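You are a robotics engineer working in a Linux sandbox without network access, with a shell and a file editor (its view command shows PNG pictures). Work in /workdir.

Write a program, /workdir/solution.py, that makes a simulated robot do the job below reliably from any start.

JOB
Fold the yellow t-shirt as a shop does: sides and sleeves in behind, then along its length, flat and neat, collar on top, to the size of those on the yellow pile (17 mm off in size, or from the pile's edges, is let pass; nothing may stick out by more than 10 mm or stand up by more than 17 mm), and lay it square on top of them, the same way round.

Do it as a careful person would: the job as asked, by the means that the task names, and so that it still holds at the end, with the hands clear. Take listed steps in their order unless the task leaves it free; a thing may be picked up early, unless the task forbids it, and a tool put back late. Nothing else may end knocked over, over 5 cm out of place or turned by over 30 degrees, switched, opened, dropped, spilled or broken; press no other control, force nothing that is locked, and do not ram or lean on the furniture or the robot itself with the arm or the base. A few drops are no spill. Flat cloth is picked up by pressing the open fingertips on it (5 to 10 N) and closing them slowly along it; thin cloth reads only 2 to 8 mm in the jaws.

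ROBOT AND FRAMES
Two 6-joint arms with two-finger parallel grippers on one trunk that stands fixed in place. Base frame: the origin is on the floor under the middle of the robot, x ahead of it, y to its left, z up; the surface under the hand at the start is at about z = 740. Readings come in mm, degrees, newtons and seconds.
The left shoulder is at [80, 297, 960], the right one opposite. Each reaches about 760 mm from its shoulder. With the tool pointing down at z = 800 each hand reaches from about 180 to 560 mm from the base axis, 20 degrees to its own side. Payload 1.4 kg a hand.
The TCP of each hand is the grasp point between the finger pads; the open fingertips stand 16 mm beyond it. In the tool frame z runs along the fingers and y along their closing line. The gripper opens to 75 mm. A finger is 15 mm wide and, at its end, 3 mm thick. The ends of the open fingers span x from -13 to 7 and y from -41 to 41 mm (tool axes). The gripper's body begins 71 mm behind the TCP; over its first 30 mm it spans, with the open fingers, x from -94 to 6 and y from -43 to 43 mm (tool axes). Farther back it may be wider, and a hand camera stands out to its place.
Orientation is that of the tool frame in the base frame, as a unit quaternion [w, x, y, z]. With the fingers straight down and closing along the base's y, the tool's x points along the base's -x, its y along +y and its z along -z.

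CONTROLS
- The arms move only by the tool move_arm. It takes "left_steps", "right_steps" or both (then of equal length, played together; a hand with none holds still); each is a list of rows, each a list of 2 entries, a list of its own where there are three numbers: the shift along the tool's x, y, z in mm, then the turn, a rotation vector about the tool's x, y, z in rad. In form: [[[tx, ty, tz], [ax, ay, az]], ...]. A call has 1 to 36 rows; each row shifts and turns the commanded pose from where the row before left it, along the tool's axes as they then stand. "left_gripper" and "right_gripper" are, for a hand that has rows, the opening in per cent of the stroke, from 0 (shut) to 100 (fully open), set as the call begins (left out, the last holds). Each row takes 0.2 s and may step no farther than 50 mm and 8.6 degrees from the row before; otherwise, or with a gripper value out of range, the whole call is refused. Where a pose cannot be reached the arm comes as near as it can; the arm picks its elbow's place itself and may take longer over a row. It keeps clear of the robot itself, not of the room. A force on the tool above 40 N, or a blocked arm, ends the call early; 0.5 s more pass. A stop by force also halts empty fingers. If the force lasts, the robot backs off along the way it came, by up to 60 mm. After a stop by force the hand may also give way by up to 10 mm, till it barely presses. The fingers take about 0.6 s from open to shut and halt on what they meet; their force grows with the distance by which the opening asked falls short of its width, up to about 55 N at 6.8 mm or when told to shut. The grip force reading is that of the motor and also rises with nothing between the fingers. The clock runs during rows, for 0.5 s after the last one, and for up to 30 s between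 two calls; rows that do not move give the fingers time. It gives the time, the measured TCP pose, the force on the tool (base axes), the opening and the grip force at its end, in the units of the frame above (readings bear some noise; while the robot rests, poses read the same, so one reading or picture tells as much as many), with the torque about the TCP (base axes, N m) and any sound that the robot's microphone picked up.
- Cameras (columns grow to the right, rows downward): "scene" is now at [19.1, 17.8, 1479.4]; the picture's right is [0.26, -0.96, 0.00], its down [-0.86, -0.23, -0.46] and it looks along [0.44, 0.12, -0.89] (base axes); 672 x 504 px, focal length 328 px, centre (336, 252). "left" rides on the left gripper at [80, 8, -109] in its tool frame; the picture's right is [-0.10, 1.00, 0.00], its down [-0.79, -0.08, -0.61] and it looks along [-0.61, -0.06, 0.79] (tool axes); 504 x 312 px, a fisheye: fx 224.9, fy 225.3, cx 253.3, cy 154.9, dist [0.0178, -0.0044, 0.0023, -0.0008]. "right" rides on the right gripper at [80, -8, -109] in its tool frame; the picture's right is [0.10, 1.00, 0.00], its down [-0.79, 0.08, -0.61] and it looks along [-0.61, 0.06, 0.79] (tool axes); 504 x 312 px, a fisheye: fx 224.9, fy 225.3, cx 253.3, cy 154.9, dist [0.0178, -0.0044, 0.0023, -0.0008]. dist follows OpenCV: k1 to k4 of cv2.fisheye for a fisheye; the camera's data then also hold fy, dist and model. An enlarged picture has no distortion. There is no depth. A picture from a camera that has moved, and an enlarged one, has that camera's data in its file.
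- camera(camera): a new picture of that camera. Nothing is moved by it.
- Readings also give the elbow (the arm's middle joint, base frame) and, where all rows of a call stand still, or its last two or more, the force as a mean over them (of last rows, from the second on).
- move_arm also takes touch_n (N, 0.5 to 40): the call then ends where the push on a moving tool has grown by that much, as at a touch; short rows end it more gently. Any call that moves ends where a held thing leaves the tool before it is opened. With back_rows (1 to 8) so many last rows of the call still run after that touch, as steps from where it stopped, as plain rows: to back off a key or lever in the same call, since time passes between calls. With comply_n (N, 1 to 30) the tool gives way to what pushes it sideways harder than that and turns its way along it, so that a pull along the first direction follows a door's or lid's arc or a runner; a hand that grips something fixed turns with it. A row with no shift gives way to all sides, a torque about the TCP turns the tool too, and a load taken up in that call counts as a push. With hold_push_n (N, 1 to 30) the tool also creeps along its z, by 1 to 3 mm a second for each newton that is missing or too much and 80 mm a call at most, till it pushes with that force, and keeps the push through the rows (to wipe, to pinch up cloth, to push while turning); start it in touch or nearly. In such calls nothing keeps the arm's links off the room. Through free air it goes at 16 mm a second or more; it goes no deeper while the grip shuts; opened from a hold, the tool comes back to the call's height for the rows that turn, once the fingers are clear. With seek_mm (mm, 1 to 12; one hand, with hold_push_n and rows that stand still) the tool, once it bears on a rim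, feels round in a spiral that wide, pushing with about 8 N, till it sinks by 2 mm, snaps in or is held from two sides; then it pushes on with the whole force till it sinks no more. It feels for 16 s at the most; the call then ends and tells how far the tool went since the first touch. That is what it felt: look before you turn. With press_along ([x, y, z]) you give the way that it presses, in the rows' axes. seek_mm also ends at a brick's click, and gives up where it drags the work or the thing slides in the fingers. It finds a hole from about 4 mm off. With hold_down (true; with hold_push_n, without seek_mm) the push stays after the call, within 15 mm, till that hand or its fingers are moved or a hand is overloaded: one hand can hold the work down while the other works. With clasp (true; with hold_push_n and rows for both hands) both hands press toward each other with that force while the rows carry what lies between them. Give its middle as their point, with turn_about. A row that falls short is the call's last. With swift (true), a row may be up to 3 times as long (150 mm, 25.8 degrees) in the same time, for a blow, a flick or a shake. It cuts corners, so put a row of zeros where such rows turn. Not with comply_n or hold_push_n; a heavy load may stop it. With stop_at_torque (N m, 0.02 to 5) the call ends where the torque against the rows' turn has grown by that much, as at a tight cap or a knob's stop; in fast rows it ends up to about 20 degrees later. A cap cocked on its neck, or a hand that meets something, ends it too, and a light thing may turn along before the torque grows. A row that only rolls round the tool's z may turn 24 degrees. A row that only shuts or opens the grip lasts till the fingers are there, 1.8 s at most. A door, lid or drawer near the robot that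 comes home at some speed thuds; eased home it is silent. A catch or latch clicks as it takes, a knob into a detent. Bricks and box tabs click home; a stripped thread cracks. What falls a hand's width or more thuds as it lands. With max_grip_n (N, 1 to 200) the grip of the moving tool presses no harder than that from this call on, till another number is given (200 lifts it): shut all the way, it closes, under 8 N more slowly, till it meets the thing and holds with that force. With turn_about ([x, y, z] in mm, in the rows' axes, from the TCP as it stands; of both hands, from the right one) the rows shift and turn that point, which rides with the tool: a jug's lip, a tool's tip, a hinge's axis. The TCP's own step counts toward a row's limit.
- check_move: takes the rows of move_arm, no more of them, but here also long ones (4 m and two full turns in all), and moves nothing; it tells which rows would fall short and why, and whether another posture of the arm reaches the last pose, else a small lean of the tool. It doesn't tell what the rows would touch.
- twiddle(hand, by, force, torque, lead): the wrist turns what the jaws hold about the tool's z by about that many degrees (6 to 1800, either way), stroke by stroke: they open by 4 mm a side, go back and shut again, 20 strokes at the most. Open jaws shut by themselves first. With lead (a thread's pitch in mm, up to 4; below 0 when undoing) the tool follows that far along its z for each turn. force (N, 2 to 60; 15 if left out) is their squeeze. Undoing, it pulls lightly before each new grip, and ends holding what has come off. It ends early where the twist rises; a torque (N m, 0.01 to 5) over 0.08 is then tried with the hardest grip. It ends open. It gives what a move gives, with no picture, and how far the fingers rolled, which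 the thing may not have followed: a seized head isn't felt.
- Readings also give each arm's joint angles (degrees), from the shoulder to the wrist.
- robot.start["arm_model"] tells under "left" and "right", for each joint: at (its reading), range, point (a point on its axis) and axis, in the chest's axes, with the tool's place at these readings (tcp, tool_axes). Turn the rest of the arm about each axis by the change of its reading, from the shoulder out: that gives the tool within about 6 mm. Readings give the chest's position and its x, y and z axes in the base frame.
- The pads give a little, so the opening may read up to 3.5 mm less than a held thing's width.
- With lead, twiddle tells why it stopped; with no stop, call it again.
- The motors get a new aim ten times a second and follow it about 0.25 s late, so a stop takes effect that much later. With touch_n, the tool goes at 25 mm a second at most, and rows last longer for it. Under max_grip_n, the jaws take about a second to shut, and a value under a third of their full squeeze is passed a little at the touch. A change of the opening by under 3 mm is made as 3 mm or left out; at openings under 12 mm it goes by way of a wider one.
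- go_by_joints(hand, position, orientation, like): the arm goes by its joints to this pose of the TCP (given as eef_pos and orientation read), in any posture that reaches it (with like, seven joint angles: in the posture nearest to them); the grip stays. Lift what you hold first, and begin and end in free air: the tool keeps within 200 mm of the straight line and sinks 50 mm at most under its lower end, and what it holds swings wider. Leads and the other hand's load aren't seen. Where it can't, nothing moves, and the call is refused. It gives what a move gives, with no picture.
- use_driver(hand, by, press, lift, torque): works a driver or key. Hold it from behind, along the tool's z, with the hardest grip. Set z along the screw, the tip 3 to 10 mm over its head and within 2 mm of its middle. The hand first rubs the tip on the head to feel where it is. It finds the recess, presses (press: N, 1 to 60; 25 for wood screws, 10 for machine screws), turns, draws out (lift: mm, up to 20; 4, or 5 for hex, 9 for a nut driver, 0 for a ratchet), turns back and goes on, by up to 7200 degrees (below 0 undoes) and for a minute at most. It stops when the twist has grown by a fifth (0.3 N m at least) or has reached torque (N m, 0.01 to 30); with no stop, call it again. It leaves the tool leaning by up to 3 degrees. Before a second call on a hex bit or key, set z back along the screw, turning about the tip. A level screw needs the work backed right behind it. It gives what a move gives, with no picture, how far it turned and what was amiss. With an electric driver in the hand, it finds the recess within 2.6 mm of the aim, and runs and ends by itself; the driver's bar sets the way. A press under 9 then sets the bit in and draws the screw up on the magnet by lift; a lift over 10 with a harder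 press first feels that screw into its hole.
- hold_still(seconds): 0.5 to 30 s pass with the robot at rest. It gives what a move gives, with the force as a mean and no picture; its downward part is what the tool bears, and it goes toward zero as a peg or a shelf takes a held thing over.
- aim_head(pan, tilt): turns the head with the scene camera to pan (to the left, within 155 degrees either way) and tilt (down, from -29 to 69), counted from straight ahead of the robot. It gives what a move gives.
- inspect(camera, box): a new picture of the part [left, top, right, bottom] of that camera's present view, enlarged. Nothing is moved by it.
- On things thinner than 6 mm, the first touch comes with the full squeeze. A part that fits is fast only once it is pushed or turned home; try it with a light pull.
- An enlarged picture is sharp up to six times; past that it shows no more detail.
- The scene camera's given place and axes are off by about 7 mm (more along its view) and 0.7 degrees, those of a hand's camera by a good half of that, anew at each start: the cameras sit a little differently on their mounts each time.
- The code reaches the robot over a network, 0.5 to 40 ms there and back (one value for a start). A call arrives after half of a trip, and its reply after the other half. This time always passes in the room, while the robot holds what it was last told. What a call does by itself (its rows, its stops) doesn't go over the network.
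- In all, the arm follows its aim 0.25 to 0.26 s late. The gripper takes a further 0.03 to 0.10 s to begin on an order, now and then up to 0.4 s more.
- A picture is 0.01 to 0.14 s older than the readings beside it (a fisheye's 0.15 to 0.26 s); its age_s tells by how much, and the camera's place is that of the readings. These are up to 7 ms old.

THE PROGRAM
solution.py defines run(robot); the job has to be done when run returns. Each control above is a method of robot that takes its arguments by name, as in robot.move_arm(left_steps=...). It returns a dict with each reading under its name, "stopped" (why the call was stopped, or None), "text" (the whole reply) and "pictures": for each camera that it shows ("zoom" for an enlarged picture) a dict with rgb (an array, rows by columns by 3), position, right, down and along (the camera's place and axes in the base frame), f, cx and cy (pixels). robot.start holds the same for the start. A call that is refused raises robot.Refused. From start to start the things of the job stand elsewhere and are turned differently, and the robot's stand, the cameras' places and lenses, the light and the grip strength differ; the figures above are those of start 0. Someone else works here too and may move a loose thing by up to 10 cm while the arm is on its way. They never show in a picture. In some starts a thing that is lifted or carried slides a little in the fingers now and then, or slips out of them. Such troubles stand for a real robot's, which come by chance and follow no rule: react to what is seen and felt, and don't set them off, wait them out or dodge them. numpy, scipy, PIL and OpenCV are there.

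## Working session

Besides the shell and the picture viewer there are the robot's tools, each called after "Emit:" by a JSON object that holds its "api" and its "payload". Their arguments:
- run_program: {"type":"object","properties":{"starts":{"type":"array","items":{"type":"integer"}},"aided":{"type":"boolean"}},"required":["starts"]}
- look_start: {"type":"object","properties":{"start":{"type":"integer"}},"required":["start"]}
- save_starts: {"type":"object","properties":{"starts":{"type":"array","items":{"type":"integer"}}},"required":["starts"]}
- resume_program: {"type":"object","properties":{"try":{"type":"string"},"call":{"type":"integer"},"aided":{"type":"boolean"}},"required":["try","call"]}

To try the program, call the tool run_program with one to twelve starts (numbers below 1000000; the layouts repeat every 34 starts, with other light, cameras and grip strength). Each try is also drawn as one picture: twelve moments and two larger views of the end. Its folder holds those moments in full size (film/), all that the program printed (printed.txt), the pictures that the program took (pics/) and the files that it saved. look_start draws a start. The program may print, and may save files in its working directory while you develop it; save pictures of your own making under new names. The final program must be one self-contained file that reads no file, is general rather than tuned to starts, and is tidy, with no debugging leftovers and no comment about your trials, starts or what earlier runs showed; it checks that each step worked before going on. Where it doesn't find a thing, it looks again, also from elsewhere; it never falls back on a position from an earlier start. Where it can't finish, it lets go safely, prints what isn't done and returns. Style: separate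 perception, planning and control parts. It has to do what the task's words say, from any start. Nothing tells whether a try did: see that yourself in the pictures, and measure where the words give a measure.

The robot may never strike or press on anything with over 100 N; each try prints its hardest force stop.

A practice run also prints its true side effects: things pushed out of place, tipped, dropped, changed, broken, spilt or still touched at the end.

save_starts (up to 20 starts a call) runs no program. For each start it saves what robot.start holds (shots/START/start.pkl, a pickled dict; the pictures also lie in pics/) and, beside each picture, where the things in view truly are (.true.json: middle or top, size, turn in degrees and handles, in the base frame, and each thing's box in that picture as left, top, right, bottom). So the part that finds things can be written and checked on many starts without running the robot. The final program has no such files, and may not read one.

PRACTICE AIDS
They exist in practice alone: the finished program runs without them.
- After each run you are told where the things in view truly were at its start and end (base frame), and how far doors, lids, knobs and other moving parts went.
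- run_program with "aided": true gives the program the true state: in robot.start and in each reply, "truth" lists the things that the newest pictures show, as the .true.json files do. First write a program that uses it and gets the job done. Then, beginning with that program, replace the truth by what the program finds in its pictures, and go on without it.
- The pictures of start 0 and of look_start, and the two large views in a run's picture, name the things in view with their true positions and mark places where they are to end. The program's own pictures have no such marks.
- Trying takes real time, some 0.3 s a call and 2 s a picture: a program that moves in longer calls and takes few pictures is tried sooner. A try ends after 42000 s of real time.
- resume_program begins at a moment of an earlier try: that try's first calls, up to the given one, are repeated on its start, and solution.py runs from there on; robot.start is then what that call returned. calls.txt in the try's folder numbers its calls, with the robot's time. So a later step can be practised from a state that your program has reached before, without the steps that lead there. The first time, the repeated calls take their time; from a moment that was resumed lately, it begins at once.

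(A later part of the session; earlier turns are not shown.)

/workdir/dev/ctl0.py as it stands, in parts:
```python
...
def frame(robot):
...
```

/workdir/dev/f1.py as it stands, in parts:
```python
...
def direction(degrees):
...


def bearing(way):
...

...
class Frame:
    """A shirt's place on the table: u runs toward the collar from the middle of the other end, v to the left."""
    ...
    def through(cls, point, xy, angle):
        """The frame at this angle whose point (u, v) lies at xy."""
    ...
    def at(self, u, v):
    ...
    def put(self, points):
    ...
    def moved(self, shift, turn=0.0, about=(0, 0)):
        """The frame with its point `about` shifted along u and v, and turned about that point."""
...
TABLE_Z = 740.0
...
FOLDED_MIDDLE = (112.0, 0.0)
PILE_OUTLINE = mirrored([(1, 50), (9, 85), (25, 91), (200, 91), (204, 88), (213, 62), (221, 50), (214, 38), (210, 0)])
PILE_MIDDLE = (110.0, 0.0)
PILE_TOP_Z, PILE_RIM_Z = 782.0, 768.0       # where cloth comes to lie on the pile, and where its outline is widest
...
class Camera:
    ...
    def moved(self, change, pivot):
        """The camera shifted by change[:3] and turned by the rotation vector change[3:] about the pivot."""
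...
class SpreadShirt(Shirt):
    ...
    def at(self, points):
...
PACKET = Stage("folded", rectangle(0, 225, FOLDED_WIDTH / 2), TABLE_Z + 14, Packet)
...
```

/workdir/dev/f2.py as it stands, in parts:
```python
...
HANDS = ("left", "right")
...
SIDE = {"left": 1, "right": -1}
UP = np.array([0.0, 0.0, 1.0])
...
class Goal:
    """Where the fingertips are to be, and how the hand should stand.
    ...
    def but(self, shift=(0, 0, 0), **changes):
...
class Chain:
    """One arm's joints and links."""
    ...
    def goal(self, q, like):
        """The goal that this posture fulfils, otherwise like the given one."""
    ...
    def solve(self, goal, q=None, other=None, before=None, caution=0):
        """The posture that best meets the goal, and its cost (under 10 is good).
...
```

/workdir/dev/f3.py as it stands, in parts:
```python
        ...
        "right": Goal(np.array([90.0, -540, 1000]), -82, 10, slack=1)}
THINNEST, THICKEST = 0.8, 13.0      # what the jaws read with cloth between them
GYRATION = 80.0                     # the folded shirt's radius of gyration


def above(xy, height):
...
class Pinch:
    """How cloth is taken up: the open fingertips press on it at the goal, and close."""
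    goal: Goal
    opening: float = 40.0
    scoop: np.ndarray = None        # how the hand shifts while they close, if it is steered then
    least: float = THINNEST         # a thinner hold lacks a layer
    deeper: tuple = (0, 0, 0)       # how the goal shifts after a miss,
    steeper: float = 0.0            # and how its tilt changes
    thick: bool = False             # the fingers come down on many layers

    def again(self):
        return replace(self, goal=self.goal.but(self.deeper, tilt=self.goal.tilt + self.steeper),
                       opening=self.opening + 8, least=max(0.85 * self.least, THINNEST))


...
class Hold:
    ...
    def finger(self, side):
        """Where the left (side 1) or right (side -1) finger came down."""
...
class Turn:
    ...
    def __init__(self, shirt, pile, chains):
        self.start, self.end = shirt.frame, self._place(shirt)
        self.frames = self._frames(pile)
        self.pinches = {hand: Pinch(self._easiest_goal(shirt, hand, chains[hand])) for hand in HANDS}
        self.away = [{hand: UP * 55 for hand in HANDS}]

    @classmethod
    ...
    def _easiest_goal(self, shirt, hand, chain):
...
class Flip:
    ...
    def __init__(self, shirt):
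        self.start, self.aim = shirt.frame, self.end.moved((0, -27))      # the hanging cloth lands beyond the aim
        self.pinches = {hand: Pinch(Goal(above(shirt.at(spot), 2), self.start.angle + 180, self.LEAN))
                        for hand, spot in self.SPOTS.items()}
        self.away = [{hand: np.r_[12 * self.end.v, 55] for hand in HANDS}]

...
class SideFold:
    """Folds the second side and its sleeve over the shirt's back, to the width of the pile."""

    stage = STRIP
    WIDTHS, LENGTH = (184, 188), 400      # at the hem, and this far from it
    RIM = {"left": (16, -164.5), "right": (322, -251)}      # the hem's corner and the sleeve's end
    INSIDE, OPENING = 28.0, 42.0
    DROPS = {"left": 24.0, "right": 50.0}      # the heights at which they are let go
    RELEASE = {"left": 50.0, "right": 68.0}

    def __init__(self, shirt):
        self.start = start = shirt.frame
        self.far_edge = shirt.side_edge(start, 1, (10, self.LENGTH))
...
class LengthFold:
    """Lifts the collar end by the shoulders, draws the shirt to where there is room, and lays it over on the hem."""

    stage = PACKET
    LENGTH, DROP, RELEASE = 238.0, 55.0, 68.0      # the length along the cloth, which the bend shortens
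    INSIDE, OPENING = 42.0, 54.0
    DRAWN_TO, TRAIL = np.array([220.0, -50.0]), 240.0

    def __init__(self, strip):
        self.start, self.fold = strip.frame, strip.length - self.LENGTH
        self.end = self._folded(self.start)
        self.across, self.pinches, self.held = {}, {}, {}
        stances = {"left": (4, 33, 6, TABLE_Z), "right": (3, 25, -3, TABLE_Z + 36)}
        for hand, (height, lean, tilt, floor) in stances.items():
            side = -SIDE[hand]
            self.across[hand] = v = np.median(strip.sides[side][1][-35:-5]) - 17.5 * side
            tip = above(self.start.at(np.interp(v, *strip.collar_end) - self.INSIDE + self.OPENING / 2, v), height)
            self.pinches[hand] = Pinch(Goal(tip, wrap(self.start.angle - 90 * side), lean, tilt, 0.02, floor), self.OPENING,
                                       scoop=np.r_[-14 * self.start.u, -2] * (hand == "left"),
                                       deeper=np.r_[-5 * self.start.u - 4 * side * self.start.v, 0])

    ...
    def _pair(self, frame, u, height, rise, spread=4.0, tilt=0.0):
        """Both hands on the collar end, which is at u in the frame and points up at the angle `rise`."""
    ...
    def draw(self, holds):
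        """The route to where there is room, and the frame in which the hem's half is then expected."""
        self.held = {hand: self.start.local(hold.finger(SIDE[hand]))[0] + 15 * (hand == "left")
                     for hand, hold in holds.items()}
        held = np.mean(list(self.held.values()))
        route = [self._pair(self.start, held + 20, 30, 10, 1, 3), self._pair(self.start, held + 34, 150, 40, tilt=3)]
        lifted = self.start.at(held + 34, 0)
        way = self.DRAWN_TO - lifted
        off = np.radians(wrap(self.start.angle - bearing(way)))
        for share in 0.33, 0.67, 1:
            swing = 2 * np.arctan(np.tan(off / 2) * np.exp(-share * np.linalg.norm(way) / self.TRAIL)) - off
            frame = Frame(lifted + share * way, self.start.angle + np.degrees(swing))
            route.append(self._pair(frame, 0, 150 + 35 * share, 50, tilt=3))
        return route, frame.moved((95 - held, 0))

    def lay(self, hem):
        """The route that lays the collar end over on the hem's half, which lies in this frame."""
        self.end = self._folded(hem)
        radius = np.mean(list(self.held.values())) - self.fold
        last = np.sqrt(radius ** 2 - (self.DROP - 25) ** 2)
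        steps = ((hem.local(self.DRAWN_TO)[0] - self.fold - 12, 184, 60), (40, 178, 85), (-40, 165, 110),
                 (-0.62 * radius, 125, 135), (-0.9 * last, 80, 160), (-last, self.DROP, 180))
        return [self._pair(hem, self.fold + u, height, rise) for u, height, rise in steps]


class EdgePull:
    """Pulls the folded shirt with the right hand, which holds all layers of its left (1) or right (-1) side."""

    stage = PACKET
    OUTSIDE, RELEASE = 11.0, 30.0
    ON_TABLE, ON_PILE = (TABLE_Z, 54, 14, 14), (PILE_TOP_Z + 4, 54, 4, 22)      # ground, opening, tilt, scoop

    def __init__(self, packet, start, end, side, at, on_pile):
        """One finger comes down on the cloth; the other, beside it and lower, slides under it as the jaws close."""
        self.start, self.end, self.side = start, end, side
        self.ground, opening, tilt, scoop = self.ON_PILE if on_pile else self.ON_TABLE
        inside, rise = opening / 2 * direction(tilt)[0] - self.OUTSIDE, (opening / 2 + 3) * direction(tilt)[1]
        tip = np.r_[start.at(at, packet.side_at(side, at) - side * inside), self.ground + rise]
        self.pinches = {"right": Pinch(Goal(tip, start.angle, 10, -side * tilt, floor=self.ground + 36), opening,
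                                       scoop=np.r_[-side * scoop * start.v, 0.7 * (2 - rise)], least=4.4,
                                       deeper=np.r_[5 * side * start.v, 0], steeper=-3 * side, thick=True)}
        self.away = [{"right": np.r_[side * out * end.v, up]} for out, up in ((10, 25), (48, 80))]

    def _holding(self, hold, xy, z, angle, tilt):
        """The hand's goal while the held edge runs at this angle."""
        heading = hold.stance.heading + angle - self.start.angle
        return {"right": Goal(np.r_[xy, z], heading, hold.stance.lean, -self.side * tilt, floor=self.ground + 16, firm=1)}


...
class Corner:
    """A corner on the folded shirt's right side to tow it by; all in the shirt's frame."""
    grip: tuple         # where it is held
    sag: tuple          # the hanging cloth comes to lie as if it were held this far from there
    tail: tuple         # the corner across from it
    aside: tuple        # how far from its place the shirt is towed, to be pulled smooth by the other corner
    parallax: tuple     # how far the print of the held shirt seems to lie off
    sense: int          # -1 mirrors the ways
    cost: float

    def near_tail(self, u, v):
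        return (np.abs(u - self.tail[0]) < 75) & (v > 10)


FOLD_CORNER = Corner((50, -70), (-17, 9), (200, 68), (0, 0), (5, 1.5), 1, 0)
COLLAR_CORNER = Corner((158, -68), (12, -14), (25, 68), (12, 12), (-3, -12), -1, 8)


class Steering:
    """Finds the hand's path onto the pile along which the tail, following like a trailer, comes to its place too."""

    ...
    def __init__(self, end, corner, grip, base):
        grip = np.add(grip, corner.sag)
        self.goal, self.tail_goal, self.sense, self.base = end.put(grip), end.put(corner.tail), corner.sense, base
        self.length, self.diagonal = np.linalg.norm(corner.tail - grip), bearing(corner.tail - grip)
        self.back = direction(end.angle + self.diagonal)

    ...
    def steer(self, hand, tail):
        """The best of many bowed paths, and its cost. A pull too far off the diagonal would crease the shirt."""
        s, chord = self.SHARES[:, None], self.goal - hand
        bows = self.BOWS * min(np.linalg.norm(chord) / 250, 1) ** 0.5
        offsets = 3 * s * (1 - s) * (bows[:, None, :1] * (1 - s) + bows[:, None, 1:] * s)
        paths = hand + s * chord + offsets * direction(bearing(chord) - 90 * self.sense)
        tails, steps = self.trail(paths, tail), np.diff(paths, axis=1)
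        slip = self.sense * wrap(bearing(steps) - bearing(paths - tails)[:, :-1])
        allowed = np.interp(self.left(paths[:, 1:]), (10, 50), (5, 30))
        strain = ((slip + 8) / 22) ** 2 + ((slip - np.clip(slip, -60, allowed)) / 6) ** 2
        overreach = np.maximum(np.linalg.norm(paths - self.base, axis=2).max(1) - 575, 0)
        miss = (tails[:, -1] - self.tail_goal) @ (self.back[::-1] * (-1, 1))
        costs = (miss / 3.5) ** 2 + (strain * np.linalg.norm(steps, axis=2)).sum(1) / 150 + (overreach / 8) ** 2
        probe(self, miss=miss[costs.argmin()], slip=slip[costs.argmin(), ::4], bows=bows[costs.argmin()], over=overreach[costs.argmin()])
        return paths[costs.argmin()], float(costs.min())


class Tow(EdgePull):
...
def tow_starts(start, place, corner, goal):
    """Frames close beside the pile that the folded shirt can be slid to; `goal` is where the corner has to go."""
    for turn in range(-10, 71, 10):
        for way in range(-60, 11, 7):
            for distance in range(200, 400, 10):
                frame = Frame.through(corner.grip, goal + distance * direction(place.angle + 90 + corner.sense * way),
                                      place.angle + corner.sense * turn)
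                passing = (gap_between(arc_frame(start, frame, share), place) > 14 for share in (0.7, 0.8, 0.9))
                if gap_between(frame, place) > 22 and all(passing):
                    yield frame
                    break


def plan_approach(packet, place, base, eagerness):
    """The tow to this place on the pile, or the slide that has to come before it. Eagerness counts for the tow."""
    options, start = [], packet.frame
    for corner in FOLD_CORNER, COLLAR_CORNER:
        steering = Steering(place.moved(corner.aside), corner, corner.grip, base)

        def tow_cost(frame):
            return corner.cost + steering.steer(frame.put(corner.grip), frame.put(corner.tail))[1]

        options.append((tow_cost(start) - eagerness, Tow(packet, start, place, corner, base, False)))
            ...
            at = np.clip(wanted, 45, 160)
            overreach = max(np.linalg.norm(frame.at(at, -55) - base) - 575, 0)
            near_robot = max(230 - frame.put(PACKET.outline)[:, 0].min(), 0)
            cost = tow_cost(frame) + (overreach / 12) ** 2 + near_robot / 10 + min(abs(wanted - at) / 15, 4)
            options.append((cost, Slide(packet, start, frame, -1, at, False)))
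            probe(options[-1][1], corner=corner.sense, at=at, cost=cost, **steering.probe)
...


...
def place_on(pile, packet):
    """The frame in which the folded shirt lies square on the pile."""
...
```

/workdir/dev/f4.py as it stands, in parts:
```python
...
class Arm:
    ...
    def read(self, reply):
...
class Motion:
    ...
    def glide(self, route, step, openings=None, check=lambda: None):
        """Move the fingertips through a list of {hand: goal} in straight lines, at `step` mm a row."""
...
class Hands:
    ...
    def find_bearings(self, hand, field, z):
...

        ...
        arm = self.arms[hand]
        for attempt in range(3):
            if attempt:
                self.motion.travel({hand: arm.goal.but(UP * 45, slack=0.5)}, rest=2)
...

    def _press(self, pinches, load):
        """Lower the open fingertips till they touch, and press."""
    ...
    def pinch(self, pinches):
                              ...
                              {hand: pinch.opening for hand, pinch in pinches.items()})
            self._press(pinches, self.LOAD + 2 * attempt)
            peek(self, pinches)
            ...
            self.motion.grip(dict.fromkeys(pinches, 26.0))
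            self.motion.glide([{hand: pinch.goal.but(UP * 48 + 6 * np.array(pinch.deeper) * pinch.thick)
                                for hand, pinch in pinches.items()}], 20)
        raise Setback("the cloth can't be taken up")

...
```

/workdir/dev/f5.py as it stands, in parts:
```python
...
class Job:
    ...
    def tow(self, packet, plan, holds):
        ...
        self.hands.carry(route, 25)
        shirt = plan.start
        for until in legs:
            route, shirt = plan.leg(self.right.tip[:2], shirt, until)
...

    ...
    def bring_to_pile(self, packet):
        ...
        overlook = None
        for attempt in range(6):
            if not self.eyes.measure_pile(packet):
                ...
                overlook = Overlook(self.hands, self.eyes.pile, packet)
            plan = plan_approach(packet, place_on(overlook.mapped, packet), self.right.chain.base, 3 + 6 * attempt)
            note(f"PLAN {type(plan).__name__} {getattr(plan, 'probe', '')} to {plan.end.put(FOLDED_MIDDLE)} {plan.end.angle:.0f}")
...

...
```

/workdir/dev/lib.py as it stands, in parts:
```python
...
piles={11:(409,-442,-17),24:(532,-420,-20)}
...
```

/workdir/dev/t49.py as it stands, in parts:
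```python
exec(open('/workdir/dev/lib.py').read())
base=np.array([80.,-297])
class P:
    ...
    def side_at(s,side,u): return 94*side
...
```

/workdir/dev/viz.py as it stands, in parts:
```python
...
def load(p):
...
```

View /tmp/a.png

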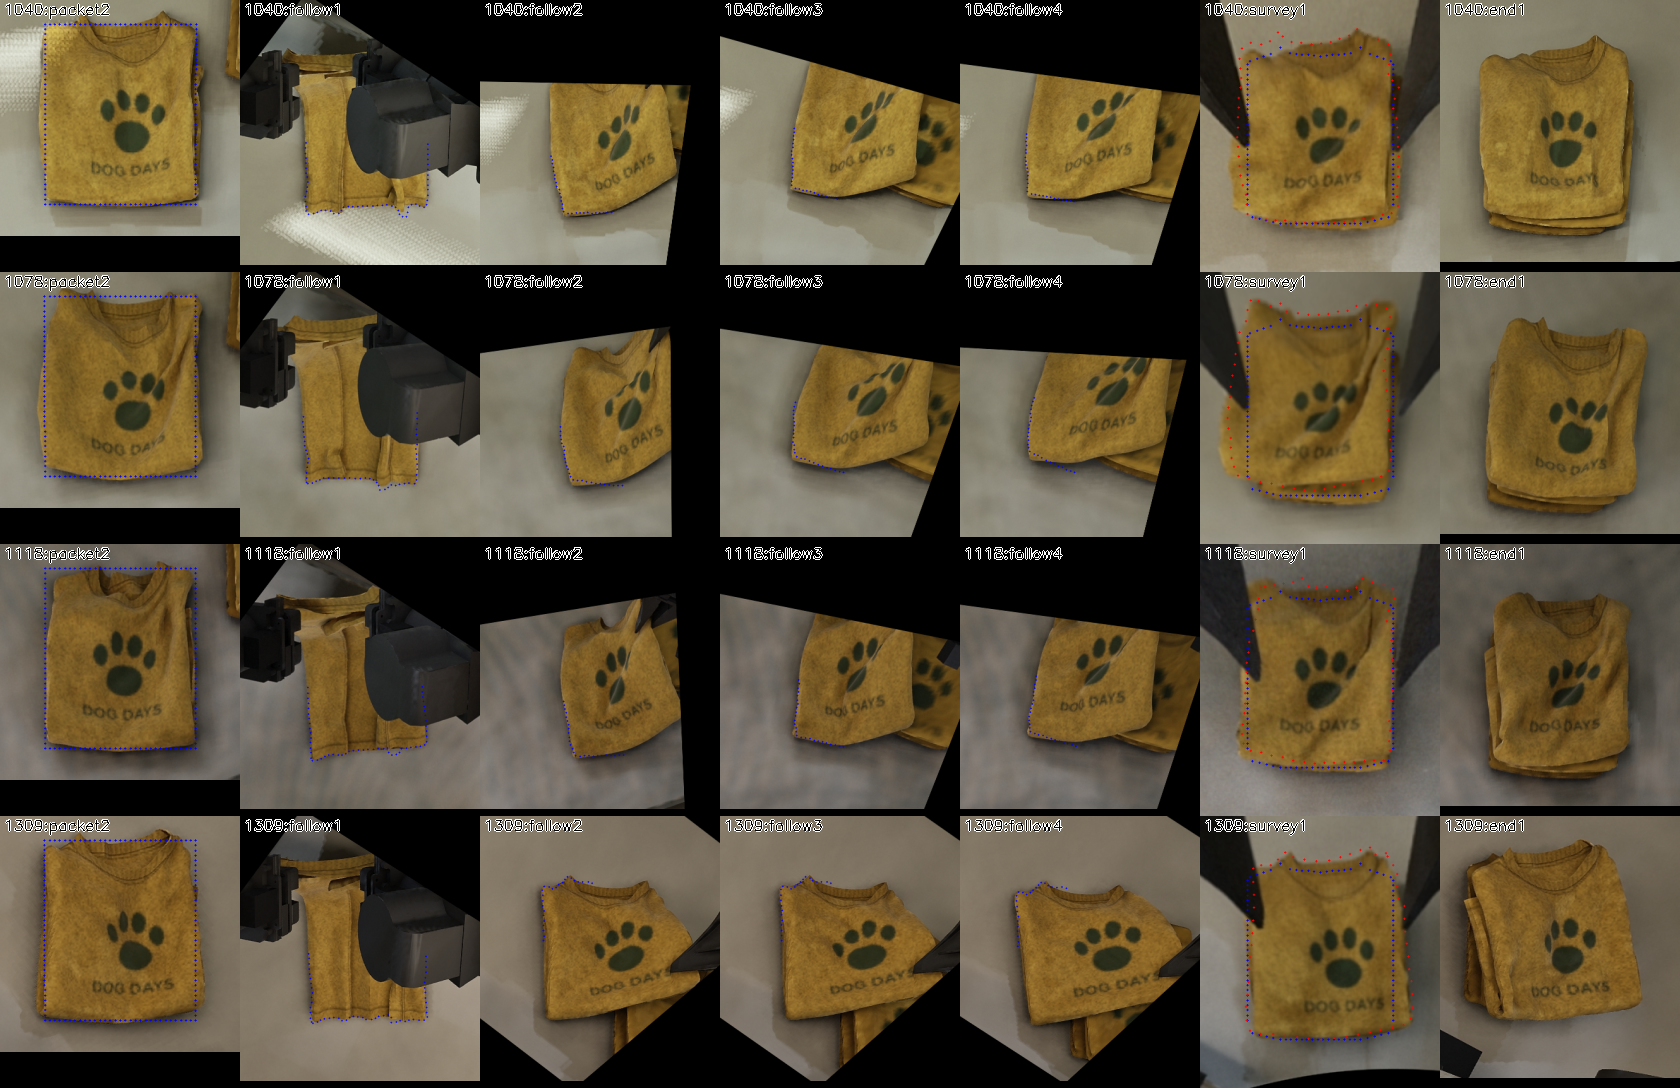

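```bash
cd /workdir/dev; cat > t50.py <<'EOF'
exec(open('/workdir/dev/lib.py').read())
st=pickle.load(open('/workdir/shots/0/start.pkl','rb')); C=Chain(st,'right'); base=C.base
print(base)
for head,rad in ((-5,0),(0,10),(10,20),(20,25),(0,25)):
  for R in (500,530,560,590,610,630):
    xy=base+R*direction(rad)
    g=Goal(above(xy,18),head,10,18,floor=TABLE_Z+16,firm=1); q,c=C.solve(g); s=C.goal(q,g)
    g2=Goal(above(xy,5),head,10,14,floor=TABLE_Z+36); q2,c2=C.solve(g2); s2=C.goal(q2,g2)
    print(head,rad,R,f'slide end cost {c:.0f} miss {np.linalg.norm(s.tip-g.tip):.1f} h/l/t {s.heading:.0f} {s.lean:.0f} {s.tilt:.0f} | pinch cost {c2:.0f} miss {np.linalg.norm(s2.tip-g2.tip):.1f} {s2.heading:.0f} {s2.lean:.0f} {s2.tilt:.0f}',np.degrees(q2).round())
EOF
python3 t50.py
```

```text
[  60.1 -300.1]
-5 0 500 slide end cost 0 miss 0.0 h/l/t -5 10 18 | pinch cost 0 miss 0.0 -5 11 14 [-5. 62. 61. 46. 76.  2.]
-5 0 530 slide end cost 0 miss 0.0 h/l/t -5 10 18 | pinch cost 0 miss 0.0 -5 12 14 [-5. 70. 46. 52. 76.  3.]
-5 0 560 slide end cost 2 miss 0.0 h/l/t -3 17 18 | pinch cost 0 miss 0.0 -5 16 14 [-5. 76. 34. 54. 77.  4.]
-5 0 590 slide end cost 7 miss 0.0 h/l/t -1 24 17 | pinch cost 1 miss 0.0 -5 23 14 [-4. 76. 34. 46. 77.  6.]
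-5 0 610 slide end cost 12 miss 0.0 h/l/t 0 29 16 | pinch cost 1 miss 0.0 -5 27 14 [-4. 77. 34. 41. 78.  7.]
-5 0 630 slide end cost 20 miss 0.0 h/l/t 1 33 16 | pinch cost 4 miss 0.1 -8 31 14 [-3. 77. 34. 36. 81. 12.]
0 10 500 slide end cost 0 miss 0.0 h/l/t 0 10 18 | pinch cost 0 miss 0.0 -0 10 14 [ 5. 61. 63. 44. 77.  7.]
0 10 530 slide end cost 0 miss 0.0 h/l/t 0 10 18 | pinch cost 0 miss 0.0 -0 12 14 [ 5. 68. 48. 50. 77.  8.]
0 10 560 slide end cost 1 miss 0.0 h/l/t 2 15 18 | pinch cost 0 miss 0.0 0 15 14 [ 5. 76. 34. 54. 78.  9.]
0 10 590 slide end cost 5 miss 0.0 h/l/t 4 22 19 | pinch cost 1 miss 0.0 0 21 14 [ 6. 76. 34. 47. 79. 11.]
0 10 610 slide end cost 10 miss 0.0 h/l/t 5 27 18 | pinch cost 1 miss 0.0 0 26 14 [ 6. 77. 34. 42. 80. 12.]
0 10 630 slide end cost 17 miss 0.0 h/l/t 7 32 18 | pinch cost 2 miss 0.0 -0 31 14 [ 7. 77. 34. 36. 82. 13.]
10 20 500 slide end cost 0 miss 0.0 h/l/t 10 10 18 | pinch cost 0 miss 0.0 10 10 14 [15. 61. 63. 44. 77.  7.]
10 20 530 slide end cost 0 miss 0.0 h/l/t 10 10 18 | pinch cost 0 miss 0.0 10 12 14 [15. 68. 48. 50. 77.  8.]
10 20 560 slide end cost 1 miss 0.0 h/l/t 12 15 18 | pinch cost 0 miss 0.0 10 15 14 [15. 76. 34. 54. 78.  9.]
10 20 590 slide end cost 5 miss 0.0 h/l/t 14 22 19 | pinch cost 1 miss 0.0 10 21 14 [16. 76. 34. 47. 79. 11.]
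10 20 610 slide end cost 10 miss 0.0 h/l/t 15 27 18 | pinch cost 1 miss 0.0 10 26 14 [16. 77. 34. 42. 80. 12.]
10 20 630 slide end cost 17 miss 0.0 h/l/t 17 32 18 | pinch cost 2 miss 0.0 10 31 14 [17. 77. 34. 36. 82. 13.]
20 25 500 slide end cost 0 miss 0.0 h/l/t 20 10 18 | pinch cost 0 miss 0.0 20 11 14 [20. 62. 61. 46. 76.  2.]
20 25 530 slide end cost 0 miss 0.0 h/l/t 20 10 18 | pinch cost 0 miss 0.0 20 12 14 [20. 70. 46. 52. 76.  3.]
20 25 560 slide end cost 2 miss 0.0 h/l/t 22 17 18 | pinch cost 0 miss 0.0 20 16 14 [20. 76. 34. 54. 77.  4.]
20 25 590 slide end cost 7 miss 0.0 h/l/t 24 24 17 | pinch cost 1 miss 0.0 20 23 14 [21. 76. 34. 46. 77.  6.]
20 25 610 slide end cost 12 miss 0.0 h/l/t 25 29 16 | pinch cost 1 miss 0.0 20 27 14 [21. 77. 34. 41. 78.  7.]
20 25 630 slide end cost 20 miss 0.0 h/l/t 26 33 16 | pinch cost 4 miss 0.1 17 31 14 [22. 77. 34. 36. 81. 12.]
0 25 500 slide end cost 0 miss 0.0 h/l/t 0 10 18 | pinch cost 0 miss 0.0 -0 10 14 [20. 57. 71. 38. 81. 22.]
0 25 530 slide end cost 0 miss 0.0 h/l/t 0 10 18 | pinch cost 0 miss 0.0 -0 11 14 [20. 65. 56. 44. 81. 23.]
0 25 560 slide end cost 0 miss 0.0 h/l/t 0 10 18 | pinch cost 0 miss 0.0 0 13 14 [21. 73. 40. 50. 82. 23.]
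0 25 590 slide end cost 2 miss 0.0 h/l/t 2 17 21 | pinch cost 0 miss 0.0 0 19 14 [22. 76. 34. 47. 84. 25.]
0 25 610 slide end cost 5 miss 0.0 h/l/t 4 22 23 | pinch cost 1 miss 0.0 0 23 14 [22. 76. 34. 43. 87. 26.]
0 25 630 slide end cost 10 miss 0.0 h/l/t 7 27 24 | pinch cost 1 miss 0.0 0 29 14 [23. 77. 34. 37. 89. 27.]
```

```bash
cd /workdir/dev; cp f3.py f3_030.py; cp f4.py f4_030.py; cp f5.py f5_030.py; cp f1.py f1_030.py
python3 - <<'EOF'
import re
def sub(f,a,b):
    s=open(f).read(); assert s.count(a)==1,(f,a,s.count(a)); open(f,'w').write(s.replace(a,b))
# pinches
sub('f3.py','''    deeper: tuple = (0, 0, 0)       # how the goal shifts after a miss,
    steeper: float = 0.0            # and how its tilt changes
    thick: bool = False             # the fingers come down on many layers

    def again(self):
        return replace(self, goal=self.goal.but(self.deeper, tilt=self.goal.tilt + self.steeper),
                       opening=self.opening + 8, least=max(0.85 * self.least, THINNEST))
''','''    deeper: tuple = (0, 0, 0)       # how the goal shifts after a miss,
    wider: float = 6.0              # and how the opening grows
    thick: bool = False             # the fingers come down on many layers

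    def again(self):
        return replace(self, goal=self.goal.but(self.deeper), opening=self.opening + self.wider,
                       least=0.96 * self.least)
''')
sub('f3.py','''THINNEST, THICKEST = 0.8, 13.0      # what the jaws read with cloth between them
''','''THINNEST, THICKEST = 0.8, 13.0      # what the jaws read with cloth between them
BOTH_LAYERS = 2.55                  # and at least with the shirt's front and back
''')
sub('f3.py','''        self.pinches = {hand: Pinch(self._easiest_goal(shirt, hand, chains[hand])) for hand in HANDS}
''','''        self.pinches = {hand: Pinch(self._easiest_goal(shirt, hand, chains[hand])) for hand in HANDS}
        self.pinches["left"].least = BOTH_LAYERS
''')
sub('f3.py','''        self.pinches = {hand: Pinch(Goal(above(shirt.at(spot), 2), self.start.angle + 180, self.LEAN))
                        for hand, spot in self.SPOTS.items()}
''','''        self.pinches = {hand: Pinch(Goal(above(shirt.at(spot), 2), self.start.angle + 180, self.LEAN),
                                    least=BOTH_LAYERS, deeper=np.r_[3 * SIDE[hand] * self.start.u, 0])
                        for hand, spot in self.SPOTS.items()}
''')
sub('f3.py','WIDTHS, LENGTH = (184, 188), 400','WIDTHS, LENGTH = (179, 188), 400')
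sub('f3.py','''    DRAWN_TO, TRAIL = np.array([220.0, -50.0]), 240.0
''','''    DRAWN_TO, TRAIL = np.array([220.0, -50.0]), 240.0
    SLACK = {"left": 15.0, "right": -11.0}         # how far beyond the inner finger the cloth is in effect held
    ASIDE = 5.0                                    # the collar end comes to lie this far to the right of its aim
''')
sub('f3.py','''hold.finger(SIDE[hand]))[0] + 15 * (hand == "left")''','''hold.finger(SIDE[hand]))[0] + self.SLACK[hand]''')
sub('f3.py','''        return [self._pair(hem, self.fold + u, height, rise) for u, height, rise in steps]''',
'''        return [self._pair(hem.moved((0, self.ASIDE)), self.fold + u, height, rise) for u, height, rise in steps]''')
sub('f3.py','''                                       scoop=np.r_[-14 * self.start.u, -2] * (hand == "left"),
''','''                                       scoop=np.r_[-14 * self.start.u, -2] * (hand == "left"), least=2.15,
''')
sub('f3.py','''    ON_TABLE, ON_PILE = (TABLE_Z, 54, 14, 14), (PILE_TOP_Z + 4, 54, 4, 22)      # ground, opening, tilt, scoop
''','''    ON_TABLE, ON_PILE = (TABLE_Z, 14, 14), (PILE_TOP_Z + 3, 6, 22)      # ground, tilt, scoop
''')
sub('f3.py','''    OUTSIDE, RELEASE = 11.0, 30.0
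''','''    OPENING, OUTSIDE, RELEASE = 54.0, 11.0, 30.0
''')
sub('f3.py','''        self.ground, opening, tilt, scoop = self.ON_PILE if on_pile else self.ON_TABLE
        inside, rise = opening / 2 * direction(tilt)[0] - self.OUTSIDE, (opening / 2 + 3) * direction(tilt)[1]
        tip = np.r_[start.at(at, packet.side_at(side, at) - side * inside), self.ground + rise]
        self.pinches = {"right": Pinch(Goal(tip, start.angle, 10, -side * tilt, floor=self.ground + 36), opening,
                                       scoop=np.r_[-side * scoop * start.v, 0.7 * (2 - rise)], least=4.4,
                                       deeper=np.r_[5 * side * start.v, 0], steeper=-3 * side, thick=True)}
''','''        self.ground, tilt, scoop = self.ON_PILE if on_pile else self.ON_TABLE
        half, rise = (self.OPENING / 2 + np.array([0, 3])) * direction(tilt)
        tip = np.r_[start.at(at, packet.side_at(side, at) - side * (half - self.OUTSIDE)), self.ground + rise]
        self.pinches = {"right": Pinch(Goal(tip, start.angle, 10, -side * tilt, floor=self.ground + 36), self.OPENING,
                                       scoop=np.r_[-side * scoop * start.v, 0.7 * (2 - rise)], least=4.3,
                                       deeper=np.r_[2 * side * start.v, 0] * on_pile, wider=4 * on_pile, thick=True)}
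''')
# tow
sub('f3.py','''    tail: tuple         # the corner across from it
    aside: tuple        # how far from its place the shirt is towed, to be pulled smooth by the other corner
''','''    tail: tuple         # the corner across from it
    span: float         # the length of the hanging cloth between the two
    swing: float        # how far the shirt turns as the corner is lifted
    aside: tuple        # how far beside the shirt's place the tow aims
''')
sub('f3.py','''        return (np.abs(u - self.tail[0]) < 75) & (v > 10)


FOLD_CORNER = Corner((50, -70), (-17, 9), (200, 68), (0, 0), (5, 1.5), 1, 0)
COLLAR_CORNER = Corner((158, -68), (12, -14), (25, 68), (12, 12), (-3, -12), -1, 8)
''','''        return (np.abs(u - self.tail[0]) < 75) & (v > 10)

    def lifted(self, frame):
        return frame.moved((0, 0), self.swing, self.grip)


FOLD_CORNER = Corner((50, -70), (-17, 9), (200, 68), 213, 0, (-10, 0), (5, 1.5), 1, 0)
COLLAR_CORNER = Corner((158, -68), (12, -14), (25, 68), 195, 10, (-3, 3), (-3, -12), -1, 8)
''')
sub('f3.py','''        self.length, self.diagonal = np.linalg.norm(corner.tail - grip), bearing(corner.tail - grip)
''','''        self.length, self.diagonal = corner.span, bearing(corner.tail - grip)
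''')
sub('f3.py','''    for turn in range(-10, 71, 10):
''','''    for turn in range(-10, 46, 5):
''')
sub('f3.py','''steering.steer(frame.put(corner.grip), frame.put(corner.tail))[1]
''','''steering.steer(frame.put(corner.grip), corner.lifted(frame).put(corner.tail))[1]
''')
sub('f3.py','''            overreach = max(np.linalg.norm(frame.at(at, -55) - base) - 575, 0)
            near_robot = max(230 - frame.put(PACKET.outline)[:, 0].min(), 0)
            cost = tow_cost(frame) + (overreach / 12) ** 2 + near_robot / 10 + min(abs(wanted - at) / 15, 4)
''','''            reaches = np.linalg.norm(frame.put([(at, -55), corner.grip]) - base, axis=1)
            overreach = (np.maximum(reaches - (600, 530), 0) / (15, 30)) ** 2
            near_robot = max(230 - frame.put(PACKET.outline)[:, 0].min(), 0)
            cost = tow_cost(frame) + overreach.sum() + near_robot / 10 + min(abs(wanted - at) / 15, 4)
''')
sub('f3.py','''((slip - np.clip(slip, -60, allowed)) / 6) ** 2''','''((slip - np.clip(slip, -32, allowed)) / 6) ** 2''')
sub('f5.py','''        shirt = plan.start
''','''        shirt = plan.corner.lifted(plan.start)
''')
sub('f4.py','''        for attempt in range(3):
            self.motion.glide([{hand: pinch.goal.but(UP * (26''','''        for attempt in range(2 if any(pinch.thick for pinch in pinches.values()) else 4):
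            self.motion.glide([{hand: pinch.goal.but(UP * (26''')
sub('f4.py','''self._press(pinches, self.LOAD + 2 * attempt)''','''self._press(pinches, self.LOAD + attempt)''')
sub('f4.py','''            self.motion.glide([{hand: pinch.goal.but(UP * 48 + 6 * np.array(pinch.deeper) * pinch.thick)
                                for hand, pinch in pinches.items()}], 20)
''','''            self.motion.glide([{hand: pinch.goal.but(UP * 48 + pinch.clear) for hand, pinch in pinches.items()}], 20)
''')
sub('f3.py','''    thick: bool = False             # the fingers come down on many layers

''','''    thick: bool = False             # the fingers come down on many layers
    clear: tuple = (0, 0, 0)        # the way aside that frees a finger from under them

''')
sub('f3.py','''wider=4 * on_pile, thick=True)}''','''wider=4 * on_pile, thick=True,
                                       clear=np.r_[30 * side * start.v, 0])}''')
sub('f1.py','PILE_MIDDLE = (110.0, 0.0)','PILE_MIDDLE = (113.0, 0.0)')
EOF
sed -i 's/base=np.array(\[80.,-297\])/base=np.array([60.,-300])/' t49.py; python3 t49.py 2>&1 | sed -E 's/array//g; s/ +/ /g' | cut -c1-200
```

```text
14 pile 275 -351 3 Tow to [ 260. -352.] 3 swing 0 slideturn -21 {}
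26 pile 308 -332 14 Tow to [ 293. -336.] 14 swing 0 slideturn -10 {}
 7 pile 309 -401 -27 Slide to [ 586. -287.] -2 swing -25 slideturn -26 {'corner': 1, 'at': 136.1, 'cost': 0.2, 'slip': ([-17., -18., -16., -13., -8., -2.]), 'bows': ([-30., 10.]), 'over': 0.0}
21 pile 310 -425 -20 Slide to [ 572. -278.] 5 swing -25 slideturn -19 {'corner': 1, 'at': 129.0, 'cost': 0.2, 'slip': ([-17., -18., -16., -13., -8., -2.]), 'bows': ([-30., 10.]), 'over': 0.0}
28 pile 313 -513 6 Slide to [ 484. -267.] 31 swing -25 slideturn 7 {'corner': 1, 'at': 95.1, 'cost': 0.2, 'slip': ([-17., -18., -16., -13., -8., -2.]), 'bows': ([-30., 10.]), 'over': 0.0}
10 pile 317 -292 30 Tow to [ 304. -300.] 30 swing 0 slideturn 6 {}
13 pile 319 -362 -2 Slide to [ 522. -142.] 23 swing -25 slideturn -1 {'corner': 1, 'at': 118.7, 'cost': 0.2, 'slip': ([-17., -18., -16., -13., -8., -2.]), 'bows': ([-30., 10.]), 'over': 0.0}
33 pile 321 -425 -24 Slide to [ 592. -297.] 1 swing -25 slideturn -23 {'corner': 1, 'at': 133.5, 'cost': 0.2, 'slip': ([-17., -18., -16., -13., -8., -2.]), 'bows': ([-30., 10.]), 'over': 0.0}
 6 pile 324 -461 28 Tow to [ 310. -468.] 28 swing 0 slideturn 4 {}
22 pile 328 -383 3 Slide to [ 511. -146.] 28 swing -25 slideturn 4 {'corner': 1, 'at': 110.9, 'cost': 0.2, 'slip': ([-17., -18., -16., -13., -8., -2.]), 'bows': ([-30., 10.]), 'over': 0.0}
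29 pile 337 -453 -1 Slide to [ 537. -229.] 24 swing -25 slideturn 0 {'corner': 1, 'at': 112.0, 'cost': 0.2, 'slip': ([-17., -18., -16., -13., -8., -2.]), 'bows': ([-30., 10.]), 'over': 0.0}
25 pile 354 -352 -14 Slide to [ 599. -179.] 11 swing -25 slideturn -13 {'corner': 1, 'at': 139.2, 'cost': 0.2, 'slip': ([-17., -18., -16., -13., -8., -2.]), 'bows': ([-30., 10.]), 'over': 0.0}
15 pile 363 -464 18 Slide to [ 479. -187.] 43 swing -25 slideturn 19 {'corner': 1, 'at': 85.3, 'cost': 0.2, 'slip': ([-17., -18., -16., -13., -8., -2.]), 'bows': ([-30., 10.]), 'over': 0.0}
23 pile 363 -329 2 Slide to [551. -95.] 27 swing -25 slideturn 3 {'corner': 1, 'at': 128.3, 'cost': 0.2, 'slip': ([-17., -18., -16., -13., -8., -2.]), 'bows': ([-30., 10.]), 'over': 0.0}
31 pile 364 -472 26 Slide to [ 440. -182.] 51 swing -25 slideturn 27 {'corner': 1, 'at': 64.5, 'cost': 0.2, 'slip': ([-17., -18., -16., -13., -8., -2.]), 'bows': ([-30., 10.]), 'over': 0.0}
12 pile 365 -348 -20 Slide to [ 620. -197.] 10 swing -30 slideturn -14 {'corner': 1, 'at': 140.7, 'cost': 0.3, 'slip': ([-21., -19., -16., -14., -12., -9.]), 'bows': ([-30., -10.]), 'over': 0.0}
 0 pile 367 -370 20 Slide to [473. -90.] 45 swing -25 slideturn 21 {'corner': 1, 'at': 85.8, 'cost': 0.2, 'slip': ([-17., -18., -16., -13., -8., -2.]), 'bows': ([-30., 10.]), 'over': 0.0}
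 9 pile 368 -305 12 Slide to [512. -42.] 37 swing -25 slideturn 13 {'corner': 1, 'at': 117.6, 'cost': 0.2, 'slip': ([-17., -18., -16., -13., -8., -2.]), 'bows': ([-30., 10.]), 'over': 0.0}
 3 pile 370 -378 6 Slide to [ 541. -132.] 31 swing -25 slideturn 7 {'corner': 1, 'at': 116.0, 'cost': 0.2, 'slip': ([-17., -18., -16., -13., -8., -2.]), 'bows': ([-30., 10.]), 'over': 0.0}
 5 pile 370 -526 -18 Slide to [ 626. -370.] 7 swing -25 slideturn -17 {'corner': 1, 'at': 127.3, 'cost': 0.3, 'slip': ([-17., -18., -16., -13., -8., -2.]), 'bows': ([-30., 10.]), 'over': 0.0}
17 pile 371 -486 28 Slide to [ 437. -194.] 53 swing -25 slideturn 29 {'corner': 1, 'at': 61.1, 'cost': 0.2, 'slip': ([-17., -18., -16., -13., -8., -2.]), 'bows': ([-30., 10.]), 'over': 0.0}
 1 pile 373 -417 1 Slide to [ 565. -186.] 26 swing -25 slideturn 2 {'corner': 1, 'at': 118.8, 'cost': 0.2, 'slip': ([-17., -18., -16., -13., -8., -2.]), 'bows': ([-30., 10.]), 'over': 0.0}
19 pile 380 -452 -28 Slide to [ 641. -339.] -23 swing -5 slideturn -47 {'corner': 1, 'at': 157.2, 'cost': 1.0, 'slip': ([19., 8., 1., -5., -7., -7.]), 'bows': ([-45., -20.]), 'over': 0.0}
 8 pile 395 -349 0 Slide to [ 591. -122.] 25 swing -25 slideturn 1 {'corner': 1, 'at': 133.3, 'cost': 0.2, 'slip': ([-17., -18., -16., -13., -8., -2.]), 'bows': ([-30., 10.]), 'over': 0.0}
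18 pile 396 -285 4 Slide to [548. -25.] 24 swing -20 slideturn 0 {'corner': 1, 'at': 153.5, 'cost': 0.4, 'slip': ([ 10., 2., -5., -11., -16., -19.]), 'bows': ([-60., -50.]), 'over': 0.0}
 2 pile 404 -302 -13 Slide to [597. -78.] 32 swing -45 slideturn 8 {'corner': 1, 'at': 135.9, 'cost': 2.5, 'slip': ([ -2., -10., -20., -27., -31., -30.]), 'bows': ([-105., -70.]), 'over': 0.0}
27 pile 406 -446 0 Slide to [ 602. -219.] 25 swing -25 slideturn 1 {'corner': 1, 'at': 122.1, 'cost': 0.2, 'slip': ([-17., -18., -16., -13., -8., -2.]), 'bows': ([-30., 10.]), 'over': 0.0}
11 pile 409 -442 -17 Slide to [ 632. -237.] 18 swing -35 slideturn -6 {'corner': 1, 'at': 130.2, 'cost': 1.0, 'slip': ([ 4., -6., -14., -21., -25., -25.]), 'bows': ([-90., -60.]), 'over': 0.0}
 4 pile 422 -376 16 Slide to [ 547. -104.] 41 swing -25 slideturn 17 {'corner': 1, 'at': 111.2, 'cost': 0.2, 'slip': ([-17., -18., -16., -13., -8., -2.]), 'bows': ([-30., 10.]), 'over': 0.0}
32 pile 452 -307 -12 Slide to [ 624. -128.] -12 swing 0 slideturn -36 {'corner': 1, 'at': 160.0, 'cost': 6.2, 'slip': ([ 36., 31., 21., 4., -16., -33.]), 'bows': ([ -45., -110.]), 'over': 0.0}
16 pile 479 -476 14 Slide to [ 584. -194.] 34 swing -20 slideturn 10 {'corner': 1, 'at': 114.2, 'cost': 0.4, 'slip': ([ 10., 2., -5., -11., -16., -19.]), 'bows': ([-60., -50.]), 'over': 0.0}
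30 pile 484 -344 -20 Slide to [397. -60.] -30 swing 10 slideturn -54 {'corner': -1, 'at': 160.0, 'cost': 9.1, 'slip': ([5., 8., 9., 8., 6., 6.]), 'bows': ([0., 0.]), 'over': 0.0}
20 pile 526 -349 -16 Slide to [419. -72.] -26 swing 10 slideturn -50 {'corner': -1, 'at': 160.0, 'cost': 9.1, 'slip': ([5., 8., 9., 8., 6., 6.]), 'bows': ([0., 0.]), 'over': 0.0}
24 pile 532 -420 -20 Slide to [ 445. -136.] -30 swing 10 slideturn -54 {'corner': -1, 'at': 157.4, 'cost': 9.0, 'slip': ([5., 8., 9., 8., 6., 6.]), 'bows': ([0., 0.]), 'over': 0.0}
```

```bash
cd /workdir/dev; cat > t51.py <<'EOF'
exec(open('/workdir/dev/lib.py').read())
base=np.array([60.,-300])
class P:
    length=232
    def __init__(s,f): s.frame=f
    def side_at(s,side,u): return 94*side
F,Cc=FOLD_CORNER,COLLAR_CORNER
for s in (14,26,10,6,2,32,19,11,18,30):
  x,y,a=piles[s]
  for only in (F,Cc):
    F.cost=0 if only is F else 100; Cc.cost=0 if only is Cc else 100
    pile=Frame.through((114.5,0),np.array([x,y]),a); K=P(Frame.through(FOLDED_MIDDLE,np.array([412.,50]),24))
    place=place_on(pile,K); open('log.txt','w')
    plan=plan_approach(K,place,base,3)
    pr=getattr(plan,'probe',{})
    if isinstance(plan,Tow):
        S=Steering(plan.end,only,only.grip,base); pr=dict(cost=S.steer(K.frame.put(only.grip),K.frame.put(only.tail))[1],**S.probe)
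    print(f"{s:2d} pile {x:4.0f} {y:5.0f} {a:4.0f} {type(plan).__name__} to {plan.end.put(FOLDED_MIDDLE).round()} {plan.end.angle:4.0f} swing {place.angle-plan.end.angle:4.0f} slideturn {plan.end.angle-24:4.0f} near {plan.end.put(PACKET.outline)[:,0].min():.0f}",{k:(v if np.ndim(v)==0 else v.round()) for k,v in pr.items() if k!='miss'})
EOF
python3 t51.py 2>&1 | sed -E 's/array//g; s/ +/ /g' | cut -c1-220; python3 - <<'EOF'
import json
T=json.load(open('/workdir/shots/0/pics/000_scene.true.json'))
print([ (t['name'],t.get('centre'),t.get('size')) for t in T['things']], [k for k in T])
EOF
```

```text
14 pile 275 -351 3 Tow to [ 260. -352.] 3 swing 0 slideturn -21 near 143 {'cost': 3.2013282309719098, 'slip': ([ 31., 20., 9., -4., -17., -27.]), 'bows': ([-105., -160.]), 'over': 0.0}
14 pile 275 -351 3 Slide to [162. -92.] -42 swing 45 slideturn -66 near 16 {'corner': -1, 'at': 84.2, 'cost': 23.0, 'slip': ([ 21., 6., -7., -19., -27., -29.]), 'bows': ([-105., -80.]), 'over': 0.0}
26 pile 308 -332 14 Tow to [ 293. -336.] 14 swing 0 slideturn -10 near 161 {'cost': 2.303464605258785, 'slip': ([ 30., 20., 10., 1., -11., -20.]), 'bows': ([ -75., -110.]), 'over': 0.0}
26 pile 308 -332 14 Slide to [148. -99.] -31 swing 45 slideturn -55 near 3 {'corner': -1, 'at': 64.4, 'cost': 24.3, 'slip': ([ 21., 6., -7., -19., -27., -29.]), 'bows': ([-105., -80.]), 'over': 0.0}
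10 pile 317 -292 30 Tow to [ 304. -300.] 30 swing 0 slideturn 6 near 159 {'cost': 1.516317694685296, 'slip': ([-2., 5., 9., 12., 11., 10.]), 'bows': ([15., 10.]), 'over': 0.0}
10 pile 317 -292 30 Slide to [ 80. -122.] 0 swing 30 slideturn -24 near -32 {'corner': -1, 'at': 45.0, 'cost': 31.7, 'slip': ([ 22., 14., 6., -5., -17., -26.]), 'bows': ([-60., -90.]), 'over': 0.0}
 6 pile 324 -461 28 Tow to [ 310. -468.] 28 swing 0 slideturn 4 near 167 {'cost': 2.75498826102555, 'slip': ([20., 17., 13., 10., 6., -0.]), 'bows': ([-30., -50.]), 'over': 0.0}
 6 pile 324 -461 28 Slide to [ 101. -288.] -2 swing 30 slideturn -26 near -14 {'corner': -1, 'at': 48.1, 'cost': 26.1, 'slip': ([ 28., 15., 3., -9., -19., -26.]), 'bows': ([-75., -80.]), 'over': 0.0}
 2 pile 404 -302 -13 Slide to [597. -78.] 32 swing -45 slideturn 8 near 451 {'corner': 1, 'at': 135.9, 'cost': 2.5, 'slip': ([ -2., -10., -20., -27., -31., -30.]), 'bows': ([-105., -70.]), 'over': 0.0}
 2 pile 404 -302 -13 Slide to [350. -25.] -43 swing 30 slideturn -67 near 203 {'corner': -1, 'at': 160.0, 'cost': 4.9, 'slip': ([ 28., 15., 3., -9., -19., -26.]), 'bows': ([-75., -80.]), 'over': 0.0}
32 pile 452 -307 -12 Slide to [ 624. -128.] -12 swing 0 slideturn -36 near 495 {'corner': 1, 'at': 160.0, 'cost': 6.2, 'slip': ([ 36., 31., 21., 4., -16., -33.]), 'bows': ([ -45., -110.]), 'over': 0.0}
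32 pile 452 -307 -12 Slide to [375. -41.] -27 swing 15 slideturn -51 near 232 {'corner': -1, 'at': 153.3, 'cost': 2.0, 'slip': ([ 32., 23., 14., 2., -10., -19.]), 'bows': ([-45., -70.]), 'over': 0.0}
19 pile 380 -452 -28 Slide to [ 641. -339.] -23 swing -5 slideturn -47 near 501 {'corner': 1, 'at': 157.2, 'cost': 1.0, 'slip': ([19., 8., 1., -5., -7., -7.]), 'bows': ([-45., -20.]), 'over': 0.0}
19 pile 380 -452 -28 Slide to [ 363. -149.] -63 swing 35 slideturn -87 near 228 {'corner': -1, 'at': 160.0, 'cost': 0.6, 'slip': ([ 1., -4., -6., -8., -9., -8.]), 'bows': ([-45., -20.]), 'over': 0.0}
11 pile 409 -442 -17 Slide to [ 632. -237.] 18 swing -35 slideturn -6 near 496 {'corner': 1, 'at': 130.2, 'cost': 1.0, 'slip': ([ 4., -6., -14., -21., -25., -25.]), 'bows': ([-90., -60.]), 'over': 0.0}
11 pile 409 -442 -17 Slide to [ 378. -154.] -52 swing 35 slideturn -76 near 235 {'corner': -1, 'at': 157.6, 'cost': 1.5, 'slip': ([ 22., 12., 2., -10., -21., -28.]), 'bows': ([-75., -90.]), 'over': 0.0}
18 pile 396 -285 4 Slide to [548. -25.] 24 swing -20 slideturn 0 near 408 {'corner': 1, 'at': 153.5, 'cost': 0.4, 'slip': ([ 10., 2., -5., -11., -16., -19.]), 'bows': ([-60., -50.]), 'over': 0.0}
18 pile 396 -285 4 Slide to [279. -28.] -41 swing 45 slideturn -65 near 132 {'corner': -1, 'at': 118.6, 'cost': 11.4, 'slip': ([ 21., 6., -7., -19., -27., -29.]), 'bows': ([-105., -80.]), 'over': 0.0}
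30 pile 484 -344 -20 Slide to [ 679. -191.] -20 swing 0 slideturn -44 near 542 {'corner': 1, 'at': 160.0, 'cost': 16.0, 'slip': ([ 36., 31., 21., 4., -16., -33.]), 'bows': ([ -45., -110.]), 'over': 0.0}
30 pile 484 -344 -20 Slide to [397. -60.] -30 swing 10 slideturn -54 near 252 {'corner': -1, 'at': 160.0, 'cost': 1.1, 'slip': ([5., 8., 9., 8., 6., 6.]), 'bows': ([0., 0.]), 'over': 0.0}
[('yellow t-shirt', [487.0, 161.0, 742.0], None), ('folded yellow t-shirt', [367.0, -370.0, 771.0], [189.0, 229.0, 21.0]), ('folded yellow t-shirt', [375.0, -361.0, 750.0], [189.0, 229.0, 21.0])] ['time_s', 'things']
```

```bash
cd /workdir/dev; python3 - <<'EOF'
def sub(f,a,b):
    s=open(f).read(); assert s.count(a)==1,(f,a,s.count(a)); open(f,'w').write(s.replace(a,b))
sub('f3.py','(-3, 3), (-3, -12), -1, 8)','(-3, 3), (-3, -12), -1, 3.5)')
sub('f5.py','3 + 6 * attempt)','2.5 + 4 * attempt)')
sub('f5.py','for attempt in range(6):','for attempt in range(8):')
EOF
ls u*.py; sed -n 1,40p u5.py; python3 -c "
import pickle
d=pickle.load(open('/workdir/runs/030_start1040/survey1.pkl','rb')); print(d.keys(), d['truth'].keys(), d['truth']['shirt'], d['guess'], d['pile'])"
```

```text
u1.py
u2.py
u3.py
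u4.py
u5.py
exec(open('/workdir/dev/lib.py').read())
piles[24]=(535,-418,-25)
st=pickle.load(open('/workdir/shots/3/start.pkl','rb')); C=Chain(st,'right')
class P:
    length=229
    def side_at(s,side,u): return 92*side
for k in (14,26,10,13,7,21,28,6,20,24,30,16,5):
    p=piles[k]; F=Frame.through((114.5,0),np.array(p[:2]),p[2]); out=f'{k} {p}'
    g=plan_overlook(F,C); q,c=C.solve(g); r=C.goal(q,g); out+=f' overlook cost {c:.0f} h/l/t {r.heading-F.angle:.0f}/{r.lean:.0f}/{r.tilt:.0f}'
    for side in (1,-1):
        out+='\n   side %2d'%side
        for at in (50,70,90,130,170):
            g=Slide(P(),F,F,side,at,True).pinches['right'].goal; o=''
            for up in (0,80):
                q,c=C.solve(g.but(UP*up)); r=C.goal(q,g); o+=f'{c:.0f}({r.heading-F.angle:.0f},{r.lean:.0f}) '
            out+=f' | {at}: {o}'
    print(out)
dict_keys(['guess', 'found', 'pile', 'camera', 'truth', 'packet']) dict_keys(['shirt', 'bottom', 'top']) {'name': 'yellow t-shirt', 'centre': [532.0, -337.0, 793.0], 'corners': [[412.0, -396.0, 797.0], [617.0, -465.0, 777.0], [661.0, -282.0, 782.0], [464.0, -225.0, 803.0]], 'top_z': 821.0, 'own_corners': [[608.0, -318.0, 797.0], [579.0, -402.0, 791.0], [595.0, -306.0, 804.0], [549.0, -326.0, 786.0]], 'lies_open': 0.3, 'neck': [650.0, -373.0, 781.0]} (array([ 436.02833867, -302.17907943]), -16.36651740310002) (array([ 429.9044168 , -316.01444434]), -15.183747554663958)
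```

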